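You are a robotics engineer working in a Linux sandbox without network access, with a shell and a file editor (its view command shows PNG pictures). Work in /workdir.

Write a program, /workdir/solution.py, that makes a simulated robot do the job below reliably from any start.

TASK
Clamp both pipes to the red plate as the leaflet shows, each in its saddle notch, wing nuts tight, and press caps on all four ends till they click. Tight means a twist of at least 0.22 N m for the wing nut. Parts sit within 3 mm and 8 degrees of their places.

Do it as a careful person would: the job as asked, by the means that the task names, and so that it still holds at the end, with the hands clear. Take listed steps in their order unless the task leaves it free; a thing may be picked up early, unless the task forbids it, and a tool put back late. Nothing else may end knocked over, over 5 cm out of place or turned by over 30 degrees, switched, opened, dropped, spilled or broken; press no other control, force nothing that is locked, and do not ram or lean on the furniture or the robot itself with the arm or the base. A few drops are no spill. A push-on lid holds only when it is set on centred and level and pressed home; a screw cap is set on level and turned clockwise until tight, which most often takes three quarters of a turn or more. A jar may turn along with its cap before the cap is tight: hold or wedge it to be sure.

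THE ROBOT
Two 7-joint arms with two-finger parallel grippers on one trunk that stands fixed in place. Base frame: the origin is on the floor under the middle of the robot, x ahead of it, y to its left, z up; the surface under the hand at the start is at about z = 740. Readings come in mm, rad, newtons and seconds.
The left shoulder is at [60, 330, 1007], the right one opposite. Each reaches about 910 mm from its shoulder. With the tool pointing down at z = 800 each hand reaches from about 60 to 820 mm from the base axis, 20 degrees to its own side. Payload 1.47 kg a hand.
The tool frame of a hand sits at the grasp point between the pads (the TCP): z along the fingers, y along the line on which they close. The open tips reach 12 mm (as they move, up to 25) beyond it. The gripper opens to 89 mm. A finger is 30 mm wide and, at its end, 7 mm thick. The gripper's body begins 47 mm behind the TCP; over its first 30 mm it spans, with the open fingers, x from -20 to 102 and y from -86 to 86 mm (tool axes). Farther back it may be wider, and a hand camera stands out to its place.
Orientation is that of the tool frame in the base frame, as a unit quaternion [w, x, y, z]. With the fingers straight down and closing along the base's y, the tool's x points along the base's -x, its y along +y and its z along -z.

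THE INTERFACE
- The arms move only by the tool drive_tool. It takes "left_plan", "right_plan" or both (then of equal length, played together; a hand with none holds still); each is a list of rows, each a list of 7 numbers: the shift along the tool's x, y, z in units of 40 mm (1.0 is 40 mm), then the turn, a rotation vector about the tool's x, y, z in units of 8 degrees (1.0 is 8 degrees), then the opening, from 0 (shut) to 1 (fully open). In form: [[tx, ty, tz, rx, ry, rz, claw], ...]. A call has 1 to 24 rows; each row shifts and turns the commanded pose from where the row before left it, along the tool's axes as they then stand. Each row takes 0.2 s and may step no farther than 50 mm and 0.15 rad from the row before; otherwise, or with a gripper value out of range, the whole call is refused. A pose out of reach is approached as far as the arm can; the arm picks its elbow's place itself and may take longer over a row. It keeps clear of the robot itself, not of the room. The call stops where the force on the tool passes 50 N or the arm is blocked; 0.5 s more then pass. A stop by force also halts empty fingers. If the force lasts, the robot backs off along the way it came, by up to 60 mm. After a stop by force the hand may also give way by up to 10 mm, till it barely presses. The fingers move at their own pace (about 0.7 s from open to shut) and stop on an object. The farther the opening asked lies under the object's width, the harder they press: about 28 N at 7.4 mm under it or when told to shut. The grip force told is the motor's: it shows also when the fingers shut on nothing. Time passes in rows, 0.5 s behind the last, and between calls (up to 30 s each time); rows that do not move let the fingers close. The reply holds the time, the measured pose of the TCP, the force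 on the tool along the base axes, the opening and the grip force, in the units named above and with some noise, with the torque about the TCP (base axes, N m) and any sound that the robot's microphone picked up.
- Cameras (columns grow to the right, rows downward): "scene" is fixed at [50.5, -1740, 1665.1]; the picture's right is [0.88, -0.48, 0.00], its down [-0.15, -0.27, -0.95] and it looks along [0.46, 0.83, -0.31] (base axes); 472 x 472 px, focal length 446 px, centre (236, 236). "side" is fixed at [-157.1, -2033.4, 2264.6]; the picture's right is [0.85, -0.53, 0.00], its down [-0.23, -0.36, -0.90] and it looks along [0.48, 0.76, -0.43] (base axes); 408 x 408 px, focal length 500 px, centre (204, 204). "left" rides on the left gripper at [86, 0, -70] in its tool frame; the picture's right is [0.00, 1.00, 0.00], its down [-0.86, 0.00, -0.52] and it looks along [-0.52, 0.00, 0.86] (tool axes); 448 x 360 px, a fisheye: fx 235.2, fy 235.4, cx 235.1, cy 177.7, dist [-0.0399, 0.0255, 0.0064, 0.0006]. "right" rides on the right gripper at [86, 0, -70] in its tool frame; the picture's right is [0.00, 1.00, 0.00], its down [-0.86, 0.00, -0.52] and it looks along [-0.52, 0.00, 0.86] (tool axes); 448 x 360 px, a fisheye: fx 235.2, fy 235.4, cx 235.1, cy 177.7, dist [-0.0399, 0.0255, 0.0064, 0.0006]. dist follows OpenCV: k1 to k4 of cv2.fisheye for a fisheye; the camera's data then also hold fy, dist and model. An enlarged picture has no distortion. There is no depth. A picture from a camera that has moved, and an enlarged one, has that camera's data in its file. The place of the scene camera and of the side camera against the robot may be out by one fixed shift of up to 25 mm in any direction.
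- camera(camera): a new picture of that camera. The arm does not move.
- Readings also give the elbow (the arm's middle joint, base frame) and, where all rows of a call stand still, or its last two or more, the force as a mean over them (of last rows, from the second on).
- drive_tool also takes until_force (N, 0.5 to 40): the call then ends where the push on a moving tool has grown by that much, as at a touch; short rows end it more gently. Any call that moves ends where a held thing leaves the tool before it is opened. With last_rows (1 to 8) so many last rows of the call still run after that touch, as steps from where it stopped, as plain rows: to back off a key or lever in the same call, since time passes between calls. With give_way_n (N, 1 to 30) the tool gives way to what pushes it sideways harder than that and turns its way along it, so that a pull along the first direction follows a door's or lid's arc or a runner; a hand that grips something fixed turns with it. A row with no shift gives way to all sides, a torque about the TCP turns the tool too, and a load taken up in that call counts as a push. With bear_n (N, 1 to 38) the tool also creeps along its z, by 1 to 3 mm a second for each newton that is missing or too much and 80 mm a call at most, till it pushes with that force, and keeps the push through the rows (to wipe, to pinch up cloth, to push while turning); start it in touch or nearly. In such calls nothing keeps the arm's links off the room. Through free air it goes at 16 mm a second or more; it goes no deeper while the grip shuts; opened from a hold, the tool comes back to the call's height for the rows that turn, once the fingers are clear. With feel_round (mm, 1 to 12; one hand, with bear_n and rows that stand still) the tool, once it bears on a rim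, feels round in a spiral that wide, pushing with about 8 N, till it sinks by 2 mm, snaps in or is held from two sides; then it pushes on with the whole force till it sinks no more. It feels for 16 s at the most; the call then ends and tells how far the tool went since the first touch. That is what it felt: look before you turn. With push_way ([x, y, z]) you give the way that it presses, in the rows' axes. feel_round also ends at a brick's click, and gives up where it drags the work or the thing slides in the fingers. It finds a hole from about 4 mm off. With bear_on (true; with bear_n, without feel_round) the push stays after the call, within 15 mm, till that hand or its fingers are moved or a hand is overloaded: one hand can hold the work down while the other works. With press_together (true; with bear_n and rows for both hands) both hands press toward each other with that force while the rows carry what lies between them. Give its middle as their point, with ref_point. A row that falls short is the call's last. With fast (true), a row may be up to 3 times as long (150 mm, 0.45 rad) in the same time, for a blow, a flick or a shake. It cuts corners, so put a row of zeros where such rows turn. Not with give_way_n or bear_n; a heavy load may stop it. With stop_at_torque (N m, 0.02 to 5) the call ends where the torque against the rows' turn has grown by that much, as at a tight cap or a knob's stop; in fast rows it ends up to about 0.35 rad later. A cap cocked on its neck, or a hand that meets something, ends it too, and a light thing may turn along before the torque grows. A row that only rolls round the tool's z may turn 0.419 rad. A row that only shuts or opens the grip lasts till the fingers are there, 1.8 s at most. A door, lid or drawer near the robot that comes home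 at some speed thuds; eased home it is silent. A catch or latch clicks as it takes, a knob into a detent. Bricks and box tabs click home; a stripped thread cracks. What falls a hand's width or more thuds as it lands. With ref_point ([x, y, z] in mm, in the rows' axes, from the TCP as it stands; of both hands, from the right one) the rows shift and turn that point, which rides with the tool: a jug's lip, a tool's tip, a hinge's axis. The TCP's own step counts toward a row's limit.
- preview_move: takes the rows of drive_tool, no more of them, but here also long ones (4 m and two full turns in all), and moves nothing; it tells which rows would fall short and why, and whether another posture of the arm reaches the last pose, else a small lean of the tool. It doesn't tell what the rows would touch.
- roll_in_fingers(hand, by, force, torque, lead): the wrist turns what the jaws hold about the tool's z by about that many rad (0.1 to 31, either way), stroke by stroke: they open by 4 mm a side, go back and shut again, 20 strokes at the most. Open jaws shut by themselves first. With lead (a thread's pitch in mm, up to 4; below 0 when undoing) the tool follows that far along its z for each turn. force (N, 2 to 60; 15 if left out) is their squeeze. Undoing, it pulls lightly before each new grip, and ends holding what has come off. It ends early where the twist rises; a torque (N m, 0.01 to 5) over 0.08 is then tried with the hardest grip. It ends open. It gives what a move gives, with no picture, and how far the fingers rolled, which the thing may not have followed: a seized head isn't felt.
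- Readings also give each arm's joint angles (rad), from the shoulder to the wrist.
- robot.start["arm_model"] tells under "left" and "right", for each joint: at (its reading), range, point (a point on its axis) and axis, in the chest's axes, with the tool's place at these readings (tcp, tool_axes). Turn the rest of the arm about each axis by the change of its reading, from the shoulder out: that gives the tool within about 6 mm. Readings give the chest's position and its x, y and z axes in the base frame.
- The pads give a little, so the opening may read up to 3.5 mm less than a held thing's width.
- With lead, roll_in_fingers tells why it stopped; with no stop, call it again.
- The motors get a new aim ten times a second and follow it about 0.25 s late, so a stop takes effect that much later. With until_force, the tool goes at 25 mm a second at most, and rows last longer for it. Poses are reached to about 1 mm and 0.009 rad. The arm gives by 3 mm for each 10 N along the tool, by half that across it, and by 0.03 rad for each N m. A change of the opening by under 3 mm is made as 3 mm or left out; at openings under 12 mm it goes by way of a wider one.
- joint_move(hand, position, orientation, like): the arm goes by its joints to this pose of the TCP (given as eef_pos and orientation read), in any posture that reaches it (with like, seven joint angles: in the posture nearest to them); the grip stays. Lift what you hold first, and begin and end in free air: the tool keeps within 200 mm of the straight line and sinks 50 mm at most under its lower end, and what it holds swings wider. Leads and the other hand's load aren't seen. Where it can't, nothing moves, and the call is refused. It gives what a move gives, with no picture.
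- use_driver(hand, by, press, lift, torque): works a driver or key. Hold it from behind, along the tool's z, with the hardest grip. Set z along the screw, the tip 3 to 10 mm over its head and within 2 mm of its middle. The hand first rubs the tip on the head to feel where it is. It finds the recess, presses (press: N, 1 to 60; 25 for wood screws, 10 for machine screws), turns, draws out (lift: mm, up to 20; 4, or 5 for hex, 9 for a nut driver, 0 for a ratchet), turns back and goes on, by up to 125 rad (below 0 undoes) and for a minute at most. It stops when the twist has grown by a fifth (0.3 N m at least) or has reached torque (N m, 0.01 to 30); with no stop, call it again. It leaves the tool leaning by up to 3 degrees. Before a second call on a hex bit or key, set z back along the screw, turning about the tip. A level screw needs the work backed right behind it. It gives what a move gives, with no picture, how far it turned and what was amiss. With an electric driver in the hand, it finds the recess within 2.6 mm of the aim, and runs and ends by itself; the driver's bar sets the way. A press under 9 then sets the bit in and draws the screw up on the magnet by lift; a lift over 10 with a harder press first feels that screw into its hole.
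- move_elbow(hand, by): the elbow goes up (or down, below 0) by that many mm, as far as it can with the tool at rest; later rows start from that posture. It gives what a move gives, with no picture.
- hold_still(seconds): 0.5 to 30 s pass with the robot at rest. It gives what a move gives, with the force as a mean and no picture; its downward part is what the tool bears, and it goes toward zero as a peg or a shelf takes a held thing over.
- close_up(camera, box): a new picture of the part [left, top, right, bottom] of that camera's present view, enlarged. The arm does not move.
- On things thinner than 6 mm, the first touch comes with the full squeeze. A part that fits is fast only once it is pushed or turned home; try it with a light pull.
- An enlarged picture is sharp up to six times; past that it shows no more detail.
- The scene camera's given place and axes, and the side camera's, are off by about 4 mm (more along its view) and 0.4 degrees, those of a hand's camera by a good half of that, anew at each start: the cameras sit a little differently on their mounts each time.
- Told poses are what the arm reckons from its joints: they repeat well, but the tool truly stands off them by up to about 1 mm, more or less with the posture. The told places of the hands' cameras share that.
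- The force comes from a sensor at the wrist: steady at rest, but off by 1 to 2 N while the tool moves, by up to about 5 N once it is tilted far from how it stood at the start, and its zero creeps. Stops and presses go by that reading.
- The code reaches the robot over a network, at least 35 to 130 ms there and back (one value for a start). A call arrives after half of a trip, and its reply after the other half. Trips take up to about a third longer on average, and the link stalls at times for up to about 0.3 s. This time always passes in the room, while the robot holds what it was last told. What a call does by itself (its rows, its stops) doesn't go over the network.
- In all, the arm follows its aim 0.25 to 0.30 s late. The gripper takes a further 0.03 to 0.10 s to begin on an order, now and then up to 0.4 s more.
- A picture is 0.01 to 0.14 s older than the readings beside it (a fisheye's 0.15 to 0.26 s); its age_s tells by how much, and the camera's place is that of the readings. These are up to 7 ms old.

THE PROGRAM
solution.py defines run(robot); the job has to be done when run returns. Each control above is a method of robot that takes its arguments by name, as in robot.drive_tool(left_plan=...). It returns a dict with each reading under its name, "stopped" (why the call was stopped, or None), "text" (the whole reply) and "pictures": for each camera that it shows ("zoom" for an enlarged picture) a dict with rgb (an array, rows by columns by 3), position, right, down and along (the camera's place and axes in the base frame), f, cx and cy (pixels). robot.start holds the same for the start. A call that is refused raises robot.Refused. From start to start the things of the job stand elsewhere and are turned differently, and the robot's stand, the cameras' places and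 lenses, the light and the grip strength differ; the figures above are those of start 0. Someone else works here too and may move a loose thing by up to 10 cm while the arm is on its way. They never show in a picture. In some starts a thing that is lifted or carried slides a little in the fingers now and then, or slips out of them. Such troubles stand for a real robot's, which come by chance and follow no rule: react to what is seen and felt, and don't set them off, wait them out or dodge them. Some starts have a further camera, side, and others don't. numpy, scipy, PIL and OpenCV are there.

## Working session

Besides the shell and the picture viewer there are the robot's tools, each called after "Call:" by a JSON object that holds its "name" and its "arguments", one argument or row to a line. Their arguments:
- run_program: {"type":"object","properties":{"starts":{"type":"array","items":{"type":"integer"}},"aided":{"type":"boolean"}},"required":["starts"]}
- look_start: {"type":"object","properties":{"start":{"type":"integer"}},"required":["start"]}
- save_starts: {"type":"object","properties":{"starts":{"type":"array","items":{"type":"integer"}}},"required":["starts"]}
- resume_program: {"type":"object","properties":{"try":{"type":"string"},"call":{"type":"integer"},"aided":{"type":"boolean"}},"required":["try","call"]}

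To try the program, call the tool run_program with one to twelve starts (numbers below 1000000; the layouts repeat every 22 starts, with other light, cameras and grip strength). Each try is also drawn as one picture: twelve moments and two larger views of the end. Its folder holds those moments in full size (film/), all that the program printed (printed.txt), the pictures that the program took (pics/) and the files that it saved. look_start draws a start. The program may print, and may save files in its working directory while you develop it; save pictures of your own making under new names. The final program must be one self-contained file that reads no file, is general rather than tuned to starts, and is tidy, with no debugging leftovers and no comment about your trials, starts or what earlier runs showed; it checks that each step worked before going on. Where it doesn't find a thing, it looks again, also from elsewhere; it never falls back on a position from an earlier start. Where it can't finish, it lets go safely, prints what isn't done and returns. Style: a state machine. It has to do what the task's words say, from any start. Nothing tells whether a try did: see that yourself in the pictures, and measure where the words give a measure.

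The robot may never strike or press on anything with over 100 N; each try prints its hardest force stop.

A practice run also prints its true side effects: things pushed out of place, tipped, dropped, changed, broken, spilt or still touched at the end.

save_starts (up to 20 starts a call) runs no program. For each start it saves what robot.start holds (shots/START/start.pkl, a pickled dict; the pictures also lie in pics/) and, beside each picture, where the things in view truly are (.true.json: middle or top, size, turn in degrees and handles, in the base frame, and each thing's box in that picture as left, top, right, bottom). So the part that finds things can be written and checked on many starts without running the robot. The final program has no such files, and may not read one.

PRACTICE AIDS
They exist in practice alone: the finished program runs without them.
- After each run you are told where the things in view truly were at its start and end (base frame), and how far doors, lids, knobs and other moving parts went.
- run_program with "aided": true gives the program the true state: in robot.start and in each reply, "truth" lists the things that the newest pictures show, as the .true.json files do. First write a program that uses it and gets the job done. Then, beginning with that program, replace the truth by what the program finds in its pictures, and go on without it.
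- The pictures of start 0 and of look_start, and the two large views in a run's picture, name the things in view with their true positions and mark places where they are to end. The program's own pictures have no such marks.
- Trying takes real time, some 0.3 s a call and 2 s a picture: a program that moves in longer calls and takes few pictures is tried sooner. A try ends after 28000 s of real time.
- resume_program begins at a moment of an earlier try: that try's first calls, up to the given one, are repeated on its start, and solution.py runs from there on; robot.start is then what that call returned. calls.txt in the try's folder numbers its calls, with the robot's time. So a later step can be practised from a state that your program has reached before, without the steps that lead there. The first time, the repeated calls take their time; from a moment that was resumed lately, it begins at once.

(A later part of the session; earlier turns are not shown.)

Call:
{"name": "run_program", "arguments": {
  "starts": [210,211,212,213,214,215,216,217,218,219]
}}

```text
start 210: the program ran to its end; ended at 808 s after 498 calls; force stops 0; side effects: none; picture: runs/041_start210/film.png
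truly, at the start (base frame, mm): 
truly, at the end (base frame, mm): clamp half middle [511.0, -85.0, 777.0], turned 90.0 degrees; clamp half middle [510.0, 85.0, 777.0], turned -91.0 degrees; short pipe middle [504.0, 0.0, 784.0], turned -91.0 degrees; long pipe middle [560.0, 133.0, 777.0], turned -88.0 degrees; clamp half middle [417.0, 311.0, 747.0], turned 11.0 degrees; clamp half middle [418.0, 232.0, 747.0], turned 24.0 degrees; cover plate middle [361.0, -169.0, 758.0], turned 11.0 degrees; cover plate middle [370.0, -217.0, 758.0], turned 11.0 degrees; wing nut middle [436.0, 171.0, 750.0], turned 110.0 degrees; wing nut middle [380.0, -3.0, 747.0], turned 25.0 degrees; pipe cap middle [380.0, -266.0, 758.0], turned -79.0 degrees; pipe cap middle [389.0, -309.0, 758.0], turned -79.0 degrees; pipe cap middle [397.0, -352.0, 758.0], turned -79.0 degrees; pipe cap middle [406.0, -395.0, 758.0], turned -79.0 degrees; parts board middle [384.0, -283.0, 748.0], turned -79.0 degrees; lacquer spray can middle [910.0, -520.0, 839.0], turned -96.0 degrees
DROP outer pipe left a STOP 498 recover steps left 11 skipped 0

start 211: the program ran to its end; ended at 1389 s after 911 calls; force stops 0; side effects: none; picture: runs/041_start211/film.png
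truly, at the start (base frame, mm): 
truly, at the end (base frame, mm): clamp half middle [511.0, -135.0, 777.0], turned 90.0 degrees; clamp half middle [510.0, 35.0, 777.0], turned -90.0 degrees; short pipe middle [504.0, -50.0, 784.0], turned -90.0 degrees; long pipe middle [524.0, -50.0, 784.0], turned -90.0 degrees; clamp half middle [510.0, -135.0, 791.0], turned 90.0 degrees; clamp half middle [510.0, 35.0, 791.0], turned 90.0 degrees; cover plate middle [510.0, 35.0, 800.0], turned 90.0 degrees; cover plate middle [510.0, -135.0, 800.0], turned 88.0 degrees; wing nut middle [510.0, 35.0, 812.0], turned 120.0 degrees; wing nut middle [510.0, -135.0, 812.0], turned 168.0 degrees; pipe cap middle [420.0, 54.0, 784.0], turned -89.0 degrees; pipe cap middle [421.0, 15.0, 783.0], turned -90.0 degrees; pipe cap middle [420.0, -115.0, 783.0], turned -90.0 degrees; pipe cap middle [421.0, -156.0, 784.0], turned 90.0 degrees; parts board middle [387.0, -209.0, 748.0], turned -72.0 degrees; leaflet middle [867.0, -108.0, 873.0], turned -89.0 degrees
DROP inner pipe right  | DROP cover plate left  | DROP cap right at [390 | DROP cap right at [ 41 STOP 911 end steps left 0 skipped 0

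start 212: the program ran to its end; ended at 1405 s after 882 calls; force stops 1, the hardest at 50 N; side effects: none; picture: runs/041_start212/film.png
truly, at the start (base frame, mm): 
truly, at the end (base frame, mm): clamp half middle [560.0, 85.0, 777.0], turned -90.0 degrees; clamp half middle [561.0, -85.0, 777.0], turned 90.0 degrees; short pipe middle [554.0, 0.0, 784.0], turned -90.0 degrees; long pipe middle [574.0, 0.0, 784.0], turned -90.0 degrees; clamp half middle [561.0, -85.0, 791.0], turned 90.0 degrees; clamp half middle [561.0, 85.0, 791.0], turned 90.0 degrees; cover plate middle [561.0, -85.0, 800.0], turned -90.0 degrees; cover plate middle [561.0, 85.0, 800.0], turned 90.0 degrees; wing nut middle [560.0, -85.0, 812.0], turned -174.0 degrees; wing nut middle [560.0, 85.0, 812.0], turned 125.0 degrees; pipe cap middle [470.0, 105.0, 784.0], turned -90.0 degrees; pipe cap middle [470.0, 65.0, 783.0], turned -90.0 degrees; pipe cap middle [470.0, -65.0, 783.0], turned -90.0 degrees; pipe cap middle [471.0, -105.0, 784.0], turned -90.0 degrees; parts board middle [481.0, -236.0, 748.0], turned -75.0 degrees; leaflet middle [890.0, -17.0, 873.0], turned -84.0 degrees
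DROP lower saddle left | DROP upper saddle left | DROP wing nut left at  STOP 882 end steps left 0 skipped 0

start 213: the program ran to its end; ended at 788 s after 429 calls; force stops 1, the hardest at 55 N; side effects: cp inner is still touched; picture: runs/041_start213/film.png
truly, at the start (base frame, mm): 
truly, at the end (base frame, mm): 
DROP lower saddle left | DROP inner pipe right  STOP 429 recover steps left 12 skipped 0

start 214: the program ran to its end; ended at 1529 s after 959 calls; force stops 0; side effects: none; picture: runs/041_start214/film.png
truly, at the start (base frame, mm): 
truly, at the end (base frame, mm): clamp half middle [509.0, -64.0, 777.0], turned 90.0 degrees; clamp half middle [511.0, -234.0, 777.0], turned 90.0 degrees; short pipe middle [503.0, -150.0, 784.0], turned -90.0 degrees; long pipe middle [524.0, -149.0, 784.0], turned -90.0 degrees; clamp half middle [510.0, -235.0, 791.0], turned -90.0 degrees; clamp half middle [511.0, -65.0, 791.0], turned 90.0 degrees; cover plate middle [510.0, -65.0, 800.0], turned -89.0 degrees; cover plate middle [511.0, -235.0, 800.0], turned 90.0 degrees; wing nut middle [510.0, -65.0, 812.0], turned 178.0 degrees; wing nut middle [510.0, -235.0, 812.0], turned 168.0 degrees; pipe cap middle [420.0, -45.0, 784.0], turned -90.0 degrees; pipe cap middle [421.0, -255.0, 784.0], turned 91.0 degrees; pipe cap middle [419.0, -85.0, 783.0], turned -90.0 degrees; pipe cap middle [420.0, -215.0, 783.0], turned -90.0 degrees; parts board middle [435.0, -499.0, 748.0], turned -100.0 degrees; leaflet middle [852.0, -67.0, 873.0], turned -88.0 degrees
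DROP lower saddle righ | DROP outer pipe left a | DROP cover plate right | DROP cap right at [ 41 | DROP cap right at [ 39 STOP 959 end steps left 0 skipped 0

start 215: the program ran to its end; ended at 1536 s after 959 calls; force stops 0; side effects: none; picture: runs/041_start215/film.png
truly, at the start (base frame, mm): 
truly, at the end (base frame, mm): clamp half middle [561.0, -15.0, 777.0], turned -89.0 degrees; clamp half middle [561.0, -185.0, 777.0], turned -90.0 degrees; short pipe middle [554.0, -100.0, 784.0], turned -89.0 degrees; long pipe middle [574.0, -100.0, 784.0], turned -90.0 degrees; clamp half middle [560.0, -185.0, 791.0], turned -90.0 degrees; clamp half middle [561.0, -15.0, 791.0], turned -89.0 degrees; cover plate middle [560.0, -16.0, 800.0], turned -90.0 degrees; cover plate middle [561.0, -185.0, 800.0], turned 90.0 degrees; wing nut middle [560.0, -185.0, 812.0], turned 177.0 degrees; wing nut middle [560.0, -15.0, 812.0], turned -83.0 degrees; pipe cap middle [470.0, 5.0, 784.0], turned -90.0 degrees; pipe cap middle [470.0, -36.0, 783.0], turned -89.0 degrees; pipe cap middle [471.0, -166.0, 783.0], turned -89.0 degrees; pipe cap middle [471.0, -205.0, 784.0], turned -90.0 degrees; parts board middle [438.0, -403.0, 748.0], turned -88.0 degrees; leaflet middle [923.0, -139.0, 873.0], turned -87.0 degrees
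DROP outer pipe right  | DROP upper saddle righ | DROP cover plate right | DROP cap right at [ 43 STOP 959 end steps left 0 skipped 0

start 216: the program ran to its end; ended at 1353 s after 883 calls; force stops 0; side effects: none; picture: runs/041_start216/film.png
truly, at the start (base frame, mm): 
truly, at the end (base frame, mm): clamp half middle [511.0, -85.0, 777.0], turned 89.0 degrees; clamp half middle [511.0, 85.0, 777.0], turned 90.0 degrees; short pipe middle [504.0, 0.0, 784.0], turned -90.0 degrees; long pipe middle [524.0, 0.0, 784.0], turned -90.0 degrees; clamp half middle [511.0, -85.0, 791.0], turned 90.0 degrees; clamp half middle [511.0, 85.0, 791.0], turned 90.0 degrees; cover plate middle [510.0, 84.0, 800.0], turned 90.0 degrees; cover plate middle [510.0, -86.0, 800.0], turned 90.0 degrees; wing nut middle [510.0, 85.0, 812.0], turned -145.0 degrees; wing nut middle [510.0, -85.0, 812.0], turned -175.0 degrees; pipe cap middle [421.0, 105.0, 784.0], turned -90.0 degrees; pipe cap middle [421.0, 65.0, 783.0], turned -90.0 degrees; pipe cap middle [420.0, -65.0, 783.0], turned -91.0 degrees; pipe cap middle [421.0, -105.0, 784.0], turned -90.0 degrees; parts board middle [414.0, -296.0, 748.0], turned -82.0 degrees; leaflet middle [849.0, -41.0, 873.0], turned -90.0 degrees
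DROP lower saddle left | DROP lower saddle left | DROP upper saddle left | DROP wing nut left at  | DROP cap right at [ 40 STOP 883 end steps left 0 skipped 0

start 217: the program ran to its end; ended at 730 s after 446 calls; force stops 0; side effects: none; picture: runs/041_start217/film.png
truly, at the start (base frame, mm): 
truly, at the end (base frame, mm): 
DROP lower saddle left | DROP inner pipe right  STOP 446 recover steps left 12 skipped 0

start 218: the program ran to its end; ended at 822 s after 484 calls; force stops 0; side effects: none; picture: runs/041_start218/film.png
truly, at the start (base frame, mm): 
truly, at the end (base frame, mm): 
DROP lower saddle left | DROP lower saddle left | DROP outer pipe right  STOP 484 recover steps left 11 skipped 0

start 219: the program ran to its end; ended at 1469 s after 934 calls; force stops 0; side effects: none; picture: runs/041_start219/film.png
truly, at the start (base frame, mm): 
truly, at the end (base frame, mm): clamp half middle [610.0, 35.0, 777.0], turned 89.0 degrees; clamp half middle [611.0, -135.0, 777.0], turned 89.0 degrees; short pipe middle [604.0, -50.0, 784.0], turned -90.0 degrees; long pipe middle [624.0, -50.0, 784.0], turned -90.0 degrees; clamp half middle [611.0, -135.0, 792.0], turned 90.0 degrees; clamp half middle [611.0, 35.0, 791.0], turned 90.0 degrees; cover plate middle [611.0, 35.0, 800.0], turned 90.0 degrees; cover plate middle [611.0, -135.0, 801.0], turned 90.0 degrees; wing nut middle [550.0, 62.0, 750.0], turned -72.0 degrees; wing nut middle [610.0, 35.0, 812.0], turned 123.0 degrees; pipe cap middle [526.0, -354.0, 758.0], turned -77.0 degrees; pipe cap middle [536.0, -397.0, 758.0], turned -77.0 degrees; pipe cap middle [546.0, -440.0, 758.0],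 turned -77.0 degrees; pipe cap middle [555.0, -483.0, 758.0], turned -77.0 degrees; parts board middle [531.0, -371.0, 748.0], turned -77.0 degrees; leaflet middle [922.0, 16.0, 873.0], turned -82.0 degrees
DROP lower saddle left | DROP outer pipe right  | DROP wing nut left at  STOP 934 recover steps left 5 skipped 0
```

```bash
cd /workdir; for s in 210 213; do echo "=== $s"; grep -vE "^    (shove|zero|final|touch|hexagon|mouth|enter|joints|green)" runs/041_start$s/log.txt | awk '/^DROP (outer|inner)/{f=1} f' | cut -c1-170 | head -75; done
```

```text
=== 210
DROP outer pipe left at [587. 242. 838.] 14/27
lay_pipe: the left arm was stopped: forced drop
[182 t37] recover 
[194 t37] search 
    seek 7 0.67 0.50 0.33
    seek 7 0.63 0.54 0.40
    fits 0.40 0.25 0.39
[216 t46] survey 
    counts [0, 0, 0, 2, 2, 4, 2]
choose: no outer pipe was found
[244 t46] recover 
[249 t46] search 
    seek 6 0.60 0.48 0.27
    seek 7 0.61 0.57 0.42
    fits 0.41 0.22 0.38
[266 t55] survey 
    counts [0, 1, 0, 2, 2, 4, 2]
    inspect outer pipe False 0.50
inspect: the outer pipe is not where it was
[300 t56] recover 
[305 t56] search 
    seek 6 0.64 0.43 0.43
    seek 7 0.62 0.56 0.42
    fits 0.42 0.25 0.40
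[325 t65] survey 
    counts [0, 0, 0, 2, 2, 4, 2]
choose: no outer pipe was found
[352 t65] recover 
[357 t65] search 
    seek 5
[365 t65] survey 
    counts [0, 0, 0, 2, 2, 4, 2]
choose: no outer pipe was found
[391 t65] recover 
[396 t65] search 
    seek 7 0.66 0.46 0.44
    seek 7 0.61 0.57 0.44
    fits 0.42 0.23 0.40
[416 t74] survey 
    counts [0, 1, 0, 2, 2, 4, 2]
    inspect outer pipe False 0.50
inspect: the outer pipe is not where it was
[449 t75] recover 
[454 t75] search 
    seek 6 0.71 0.48 0.40
    seek 7 0.64 0.58 0.42
    fits 0.40 0.24 0.40
[472 t84] survey 
    counts [0, 0, 0, 2, 2, 4, 2]
choose: no outer pipe was found
STOP 498 recover steps left 11 skipped 0
=== 213
DROP inner pipe right at [523. -90. 963.] 22/26
lay_pipe: the right arm was stopped: forced drop
[232 t44] recover 
[237 t44] search 
    seek 3
    fits 0.06
    seek 3
[255 t47] survey 
    counts [1, 1, 0, 2, 2, 4, 2]
    cpu choose 29
    inspect inner pipe True 0.67
[286 t48] take inner pipe [481. 119. 754.] tilt 1 [('l', 16, 14, 0.0)] > slide [381. 186. 754.] tilt 1
    again inner pipe d [ 0.49 -0.29 -0.38] r [-0.    0.   -0.57] 0.73 0.78
[291 t50] slide 
slide: the left arm was stopped: stopped in row 11 (left hand): the force on the tool passed its limit at 55 N (the readings are from after the stop); the commanded pose 
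[292 t50] recover 
[298 t50] search 
    seek 6 0.48 0.42 0.42
    seek 6 0.54 0.52 0.52
    fits 0.57 0.41 0.22
    found inner pipe [484.65 122.7  754.06] rv [ -3.8  -10.22 -47.99]
[318 t59] take inner pipe [485. 123. 754.] tilt 11 [('l', 16, 14, 0.0)] > lay_pipe [490. -50. 784.] tilt 0
    again inner pipe d [0.13 0.11 0.19] r [ 0.   -0.    0.18] 0.74 0.95
[323 t61] lay_pipe 
    held inner pipe d [-0.31 -0.26 -0.44] r [-0.  0.  0.] 0.21
    held inner pipe d [ 0.16 -0.28  0.33] r [-0.92 -1.81  0.85] 0.38
    seat 2.27
    check inner pipe d [-2.63 -1.24  0.45] r [ 0.   -0.    0.88] 0.57
    inspect inner pipe True 0.57
    seek 8 0.47 0.46 0.44
    fits 0.57 0.57 0.28 0.20 0.16 0.26 0.16 0.42
[348 t89] take inner pipe [489. -51. 791.] tilt 3 [('r', 16, 14, 0.2)] > lay_pipe [490. -50. 783.] tilt 0
    again inner pipe d [0.12 0.02 0.22] r [-0.   -0.    0.14] 0.78 0.98
[353 t91] lay_pipe 
    held inner pipe d [0.05 1.09 0.03] r [-0. -0. -0.] 0.88
    short [0.7  0.79 4.84] 0.62 [-1.  -1.7  2.8] [ 0.41  0.56  0.27  1.76 -0.2   0.83  0.77]
    short [0.6  1.19 4.04] 0.70 [-3.2 -2.7  9.4] [ 0.41  0.56  0.27  1.76 -0.2   0.83  0.77]
lay_pipe: the right arm fell short by 4 mm
[360 t92] recover 
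[360 t92] lay_pipe 
    short [-0.29 -0.42 -3.54] 0.47 [-0.3 -0.2  2.9] [ 0.35  0.57  0.31  1.75 -0.13  0.85  0.69]
    short [-1.69 -0.42 -3.34] 0.68 [ 0.5  0.  -1. ] [ 0.35  0.57  0.31  1.75 -0.13  0.86  0.69]
lay_pipe: the right arm fell short by 4 mm
[364 t92] recover 
[370 t92] search 
    seek 8 0.42 0.42 0.41
    fits 0.38 0.29 0.49 0.16 0.14 0.15 0.24 0.13
    found inner pipe [487.77 -50.1  792.81] rv [3.33 6.13 0.68]
[379 t116] take inner pipe [488. -50. 793.] tilt 7 [('r', 16, 14, 0.0)] > lay_pipe [490. -50. 783.] tilt 0
    again inner pipe d [ 0.16 -0.34 -0.94] r [-0.   -0.   -0.39] 0.70 0.95
[384 t118] lay_pipe 
    held inner pipe d [0.87 0.28 1.24] r [ 0.  0. -0.] 0.79
    held inner pipe d [-0.62  0.42  0.  ] r [-0.01  2.66 -0.44] 0.88
    short [-0.12  0.86  3.02] 0.59 [0.5 1.2 1.5] [ 0.69  0.58 -0.08  1.71  0.09  0.89  0.58]
    short [0.18 1.06 2.92] 0.28 [-2.8  0.4  6. ] [ 0.7   0.58 -0.08  1.7   0.09  0.9   0.58]
lay_pipe: the right arm fell short by 3 mm
[391 t120] recover 
[391 t120] lay_pipe 
    short [ 0.74 -2.22 -2.83] 0.25 [ 0.8 -0.3  2. ] [ 0.61  0.62 -0.03  1.63  0.18  1.    0.48]
    seat 0.87
    check inner pipe d [-3.44  1.18  6.18] r [ 3.37  6.11 -0.41] 0.76
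check: the inner pipe is not in its place
[401 t121] recover 
[406 t121] search 
    short [1.31 0.31 2.88] 0.35 [ 0.3 -0.3 -1.1] [ 0.55  0.14  0.1   2.01 -0.02  0.98 -1.93]
    seek 8 0.43 0.43 0.42
    fits 0.48 0.50 0.34 0.18 0.13 0.13 0.26 0.12
    found inner pipe [486.88 -49.04 787.72] rv [ 3.35 -3.45 -0.63]
[417 t145] take inner pipe [487. -49. 788.] tilt 5 [('r', 16, 14, 0.0)] > lay_pipe [490. -50. 783.] tilt 0
    again inner pipe d [0.26 0.08 0.67] r [-0.    0.   -0.07] 0.81 0.86
[422 t147] lay_pipe 
    held inner pipe d [-1.13  1.16 -1.62] r [-0. -0. -0.] 0.73
    held inner pipe d [-0.8   0.57  1.57] r [-0.7  -3.22 -0.07] 0.82
    short [1.24 1.05 4.18] 0.55 [-1.2 -0.8  2.6] [ 0.74  0.52 -0.11  1.82  0.04  0.74  0.63]
    short [1.04 0.75 3.78] 0.71 [-1.4 -0.9  7.4] [ 0.74  0.52 -0.11  1.83  0.04  0.73  0.62]
```

```bash
cd /workdir; for s in 217 218; do echo "=== $s"; grep -vE "^    (shove|zero|final|touch|hexagon|mouth|enter|joints|green)" runs/041_start$s/log.txt | awk '/^DROP (outer|inner)/{f=1} f' | cut -c1-150 | head -36; done; echo "=== 219"; grep -vE "^    (shove|zero|final|touch|hexagon|mouth|enter|joints|green)" runs/041_start219/log.txt | awk '/^DROP (wing)/{f=1} f' | cut -c1-150 | head -40; for s in 210 213 217 218 219; do ls runs/041_start$s/pics | tail -1; done
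```

```text
=== 217
DROP inner pipe right at [ 491. -104.  945.] 15/23
lay_pipe: the right arm was stopped: forced drop
[268 t66] recover 
[273 t66] search 
    seek 6 0.66 0.60 0.46
    seek 9 0.54 0.52 0.49
    fits 0.52 0.22 0.42 0.12 0.13 0.14 0.15
    found inner pipe [ 425.21 -160.39  755.19] rv [  2.41 -10.27  46.06]
[295 t87] take inner pipe [ 425. -160.  755.] tilt 10 [('r', 16, 14, 0.0)] > lay_pipe [439.  -0. 784.] tilt 0
    again inner pipe d [ 0.09 -0.19  0.8 ] r [-0.   -0.   -0.08] 0.91 0.97
[300 t89] lay_pipe 
    held inner pipe d [ 0.65 -0.5   0.94] r [0. 0. 0.] 0.64
    seat 1.13
    check inner pipe d [-2.46  1.14  1.7 ] r [-0.    0.   -1.17] 0.68
[312 t91] take inner pipe [437.   1. 785.] tilt 0 [('r', 16, 14, 2.2)] > lay_pipe [439.  -0. 784.] tilt 0
    again inner pipe d [ 0.73 -0.81  2.63] r [-0.    0.   -0.01] 0.54 0.68
[317 t93] lay_pipe 
    seat 3.27
    check inner pipe d [-2.21  1.84  1.01] r [-0.   0.  -1.3] 0.69
[325 t94] take inner pipe [437.   2. 785.] tilt 0 [('r', 16, 14, 2.7)] > lay_pipe [439.  -0. 784.] tilt 0
    again inner pipe d [ 0.78 -0.86  2.69] r [-0.    0.    0.03] 0.52 0.70
[330 t96] lay_pipe 
    seat 2.67
    check inner pipe d [-2.22  1.55  0.98] r [-0.    0.   -1.61] 0.69
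    inspect inner pipe True 0.71
[343 t98] take inner pipe [437.   1. 785.] tilt 0 [('l', 16, 14, 0.0)] > lay_pipe [439.  -1. 783.] tilt 0
    again inner pipe d [ 1.29 -1.61  3.75] r [-0.    0.    0.02] 0.57 0.81
take: the inner pipe no longer lies as it was seen
[345 t100] recover 
[351 t100] search 
    seek 6 0.59 0.50 0.50
    fits 0.46 0.35 0.31 0.25 0.38
    found inner pipe [438.66   0.07 785.54] rv [ 2.3   2.39 -0.89]
    check inner pipe d [-1.14 -1.16  5.54] r [ 2.33  2.36 -2.17] 0.64
check: the inner pipe is not in its place
[363 t116] recover 
=== 218
DROP outer pipe right at [ 522. -136.  854.] 21/26
lay_pipe: the left arm was stopped: forced drop
[249 t46] recover 
[249 t46] lay_pipe 
lay_pipe: the left arm was stopped: stopped in row 12 (right hand): the held thing left the tool; the commanded pose is now the measured one
[250 t46] recover 
[261 t46] search 
    seek 6 0.58 0.48 0.44
    seek 6 0.55 0.50 0.49
    fits 0.38 0.29 0.38 0.22
[280 t58] survey 
    counts [0, 1, 0, 2, 2, 4, 3]
    inspect outer pipe False 0.39
inspect: the outer pipe is not where it was
[312 t59] recover 
[317 t59] search 
    seek 6 0.54 0.42 0.41
    seek 7 0.55 0.50 0.47
    fits 0.36 0.31 0.39 0.21
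[337 t71] survey 
    counts [0, 1, 0, 2, 2, 4, 4]
    inspect outer pipe False 0.52
inspect: the outer pipe is not where it was
[370 t72] recover 
[375 t72] search 
    seek 6 0.58 0.44 0.42
    seek 6 0.55 0.51 0.48
    fits 0.43 0.30 0.39 0.24
[392 t84] survey 
    counts [0, 0, 0, 2, 2, 4, 4]
choose: no outer pipe was found
[418 t84] recover 
[424 t84] search 
    inspect outer pipe False 0.48
inspect: the outer pipe is not where it was
[430 t85] recover 
=== 219
DROP wing nut left at [575.  45. 853.] 13/20
start_nut: the left arm was stopped: forced drop
[401 t80] recover 
[406 t80] search 
    seek 0.07 0.07 0.06
    fits 0.00
    seek 0.35 0.33 0.31
[423 t83] survey 
    counts [0, 0, 0, 0, 0, 4, 2]
    inspect wing nut True 0.92
[458 t84] take wing nut [462. -21. 739.] tilt 0 [('l', 38, 14, 0.0)] > start_nut [610.  35. 815.] tilt 0
    again wing nut d [ 0.09 -0.08  0.89] r [-0.    0.    0.14] 1.00 0.83
[464 t86] start_nut 
    held wing nut d [0.38 0.08 0.37] r [-0.  0. -0.] 1.00
    stroke 1 7.38 0.99 d [0.01 0.07 0.52] r [-0.    0.    0.36]
    short [ 0.43 -0.27 -3.  ] 0.26 [-0.6  0.1 -0.4] [ 0.56  0.65 -0.08  1.49  0.06  1.02  2.5 ]
    stroke 2 6.32 0.99 d [ 0.43 -0.04 -1.06] r [-0.  -0.   0.1]
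    stroke 11 0.65 0.99 d [-0.28  0.25 -0.83] r [-0.    0.   -0.34]
[538 t98] tighten 
    stroke 12 0.31 0.99 d [-0.12  0.03  0.63] r [-0.   -0.   -0.31]
    0.33 4.40
    0.40 4.40
    0.38 4.40
    0.42 4.40
    0.48 4.40
    0.52 4.40
    check wing nut d [ 0.16 -0.12  0.25] r [-0.   -0.   33.31] 0.94
    inspect wing nut True 0.57
    seek 0.41 0.35 0.33
    fits 0.56
[568 t104] drag wing nut [549.  67. 740.] tilt 1 [('l', 0, 0, 11.4)] > drag [529. 107. 740.] tilt 1
    press []
    short [-1.4  2.1 -3.6] 0.08 [-0.9  0.  -0.4] [-0.24  0.44  0.67  2.08 -0.4   0.75 -0.89]
    inspect wing nut False 0.00
    short [ 2.7 -1.5 -0.3] 0.20 [ 0.6  0.4 -0.3] [-0.11 -0.48 -0.17  2.39 -0.08  1.22 -0.23]
    inspect wing nut True 0.56
    seek 0.40 0.37 0.34
    fits 0.57
[601 t109] drag wing nut [549.  66. 740.] tilt 1 [('l', 0, 0, 12.7)] > drag [529. 107. 740.] tilt 1
    press []
548_right.png
473_zoom.png
495_zoom.png
534_zoom.png
996_zoom.png
```

```bash
cd /workdir; cat my/tl.py; python3 my/tl.py 041_start210:37-45
```

```text
import sys,cv2,numpy as np
# usage: tl.py run:tile,tile ... -> my/a.png
ims=[]
for a in sys.argv[1:]:
    run,ts=a.split(':')
    for t in ts.split(','):
        r=t.split('-')
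        for t in range(int(r[0]),int(r[-1])+1):
            M=cv2.imread(f'/workdir/runs/{run}/tiles{t//20:02d}.png');w=360
            r_,c=divmod(t%20,5); ims.append(M[r_*w:(r_+1)*w,c*w:(c+1)*w])
cols=min(5,len(ims))
while len(ims)%cols: ims.append(np.zeros_like(ims[0]))
cv2.imwrite('/workdir/my/a.png',np.vstack([np.hstack(ims[i:i+cols]) for i in range(0,len(ims),cols)]))
```

View /workdir/my/a.png

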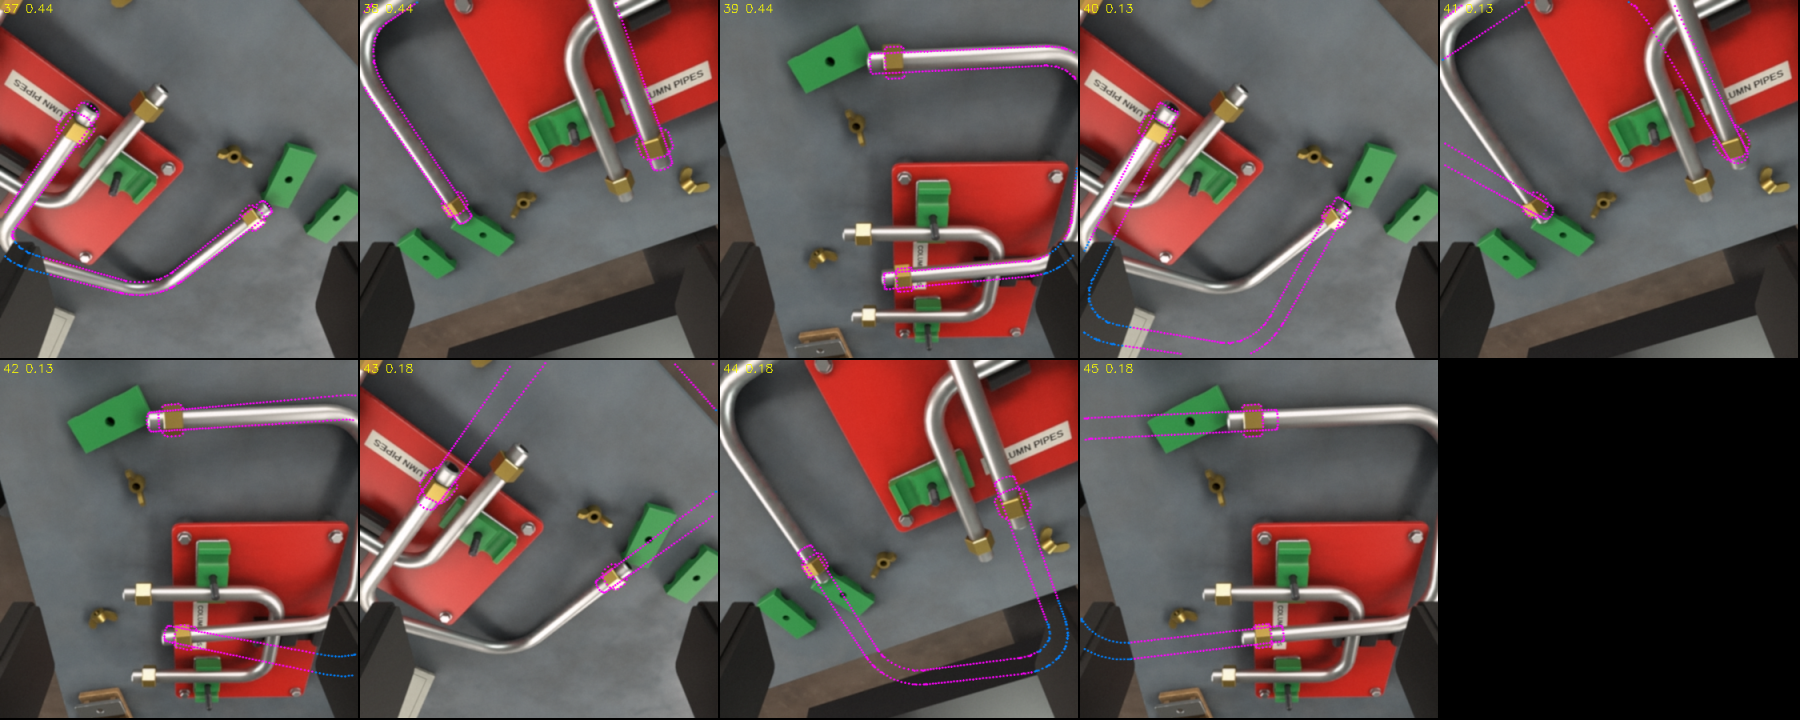

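```bash
cd /workdir; bash my/mk.sh; wc -l solution.py src/*.py; cat my/mk.sh
```

```text
  2239 solution.py
   290 src/a_head.py
   316 src/b_vision.py
   218 src/c_arm.py
   431 src/d_kinds.py
   144 src/dev.py
   316 src/e_bench.py
   169 src/f_plan.py
   522 src/g_job.py
    13 src/off.py
    21 src/t.py
    14 src/t2.py
    22 src/t3.py
     8 src/t4.py
    20 src/t5.py
    18 src/t6.py
     6 src/t7.py
     4 src/t8.py
    31 src/t9.py
    17 src/x1.py
    40 src/x10.py
    67 src/x11.py
    74 src/x12.py
    92 src/x13.py
    32 src/x14.py
    55 src/x2.py
    38 src/x3.py
    25 src/x4.py
     3 src/x5.py
     5 src/x6.py
    27 src/x7.py
    11 src/x8.py
    17 src/x9.py
  5305 total
#!/bin/bash
# usage: mk.sh [experiment.py]  (no argument: the final program)
cd /workdir/src
if [ -z "$1" ]; then cat [a-z]_*.py | grep -v 'dev_note\|dev_trace' > ../solution.py; else cat [a-z]_*.py dev.py "$1" > ../solution.py; fi
python3 -c "import ast;ast.parse(open('/workdir/solution.py').read())"
```

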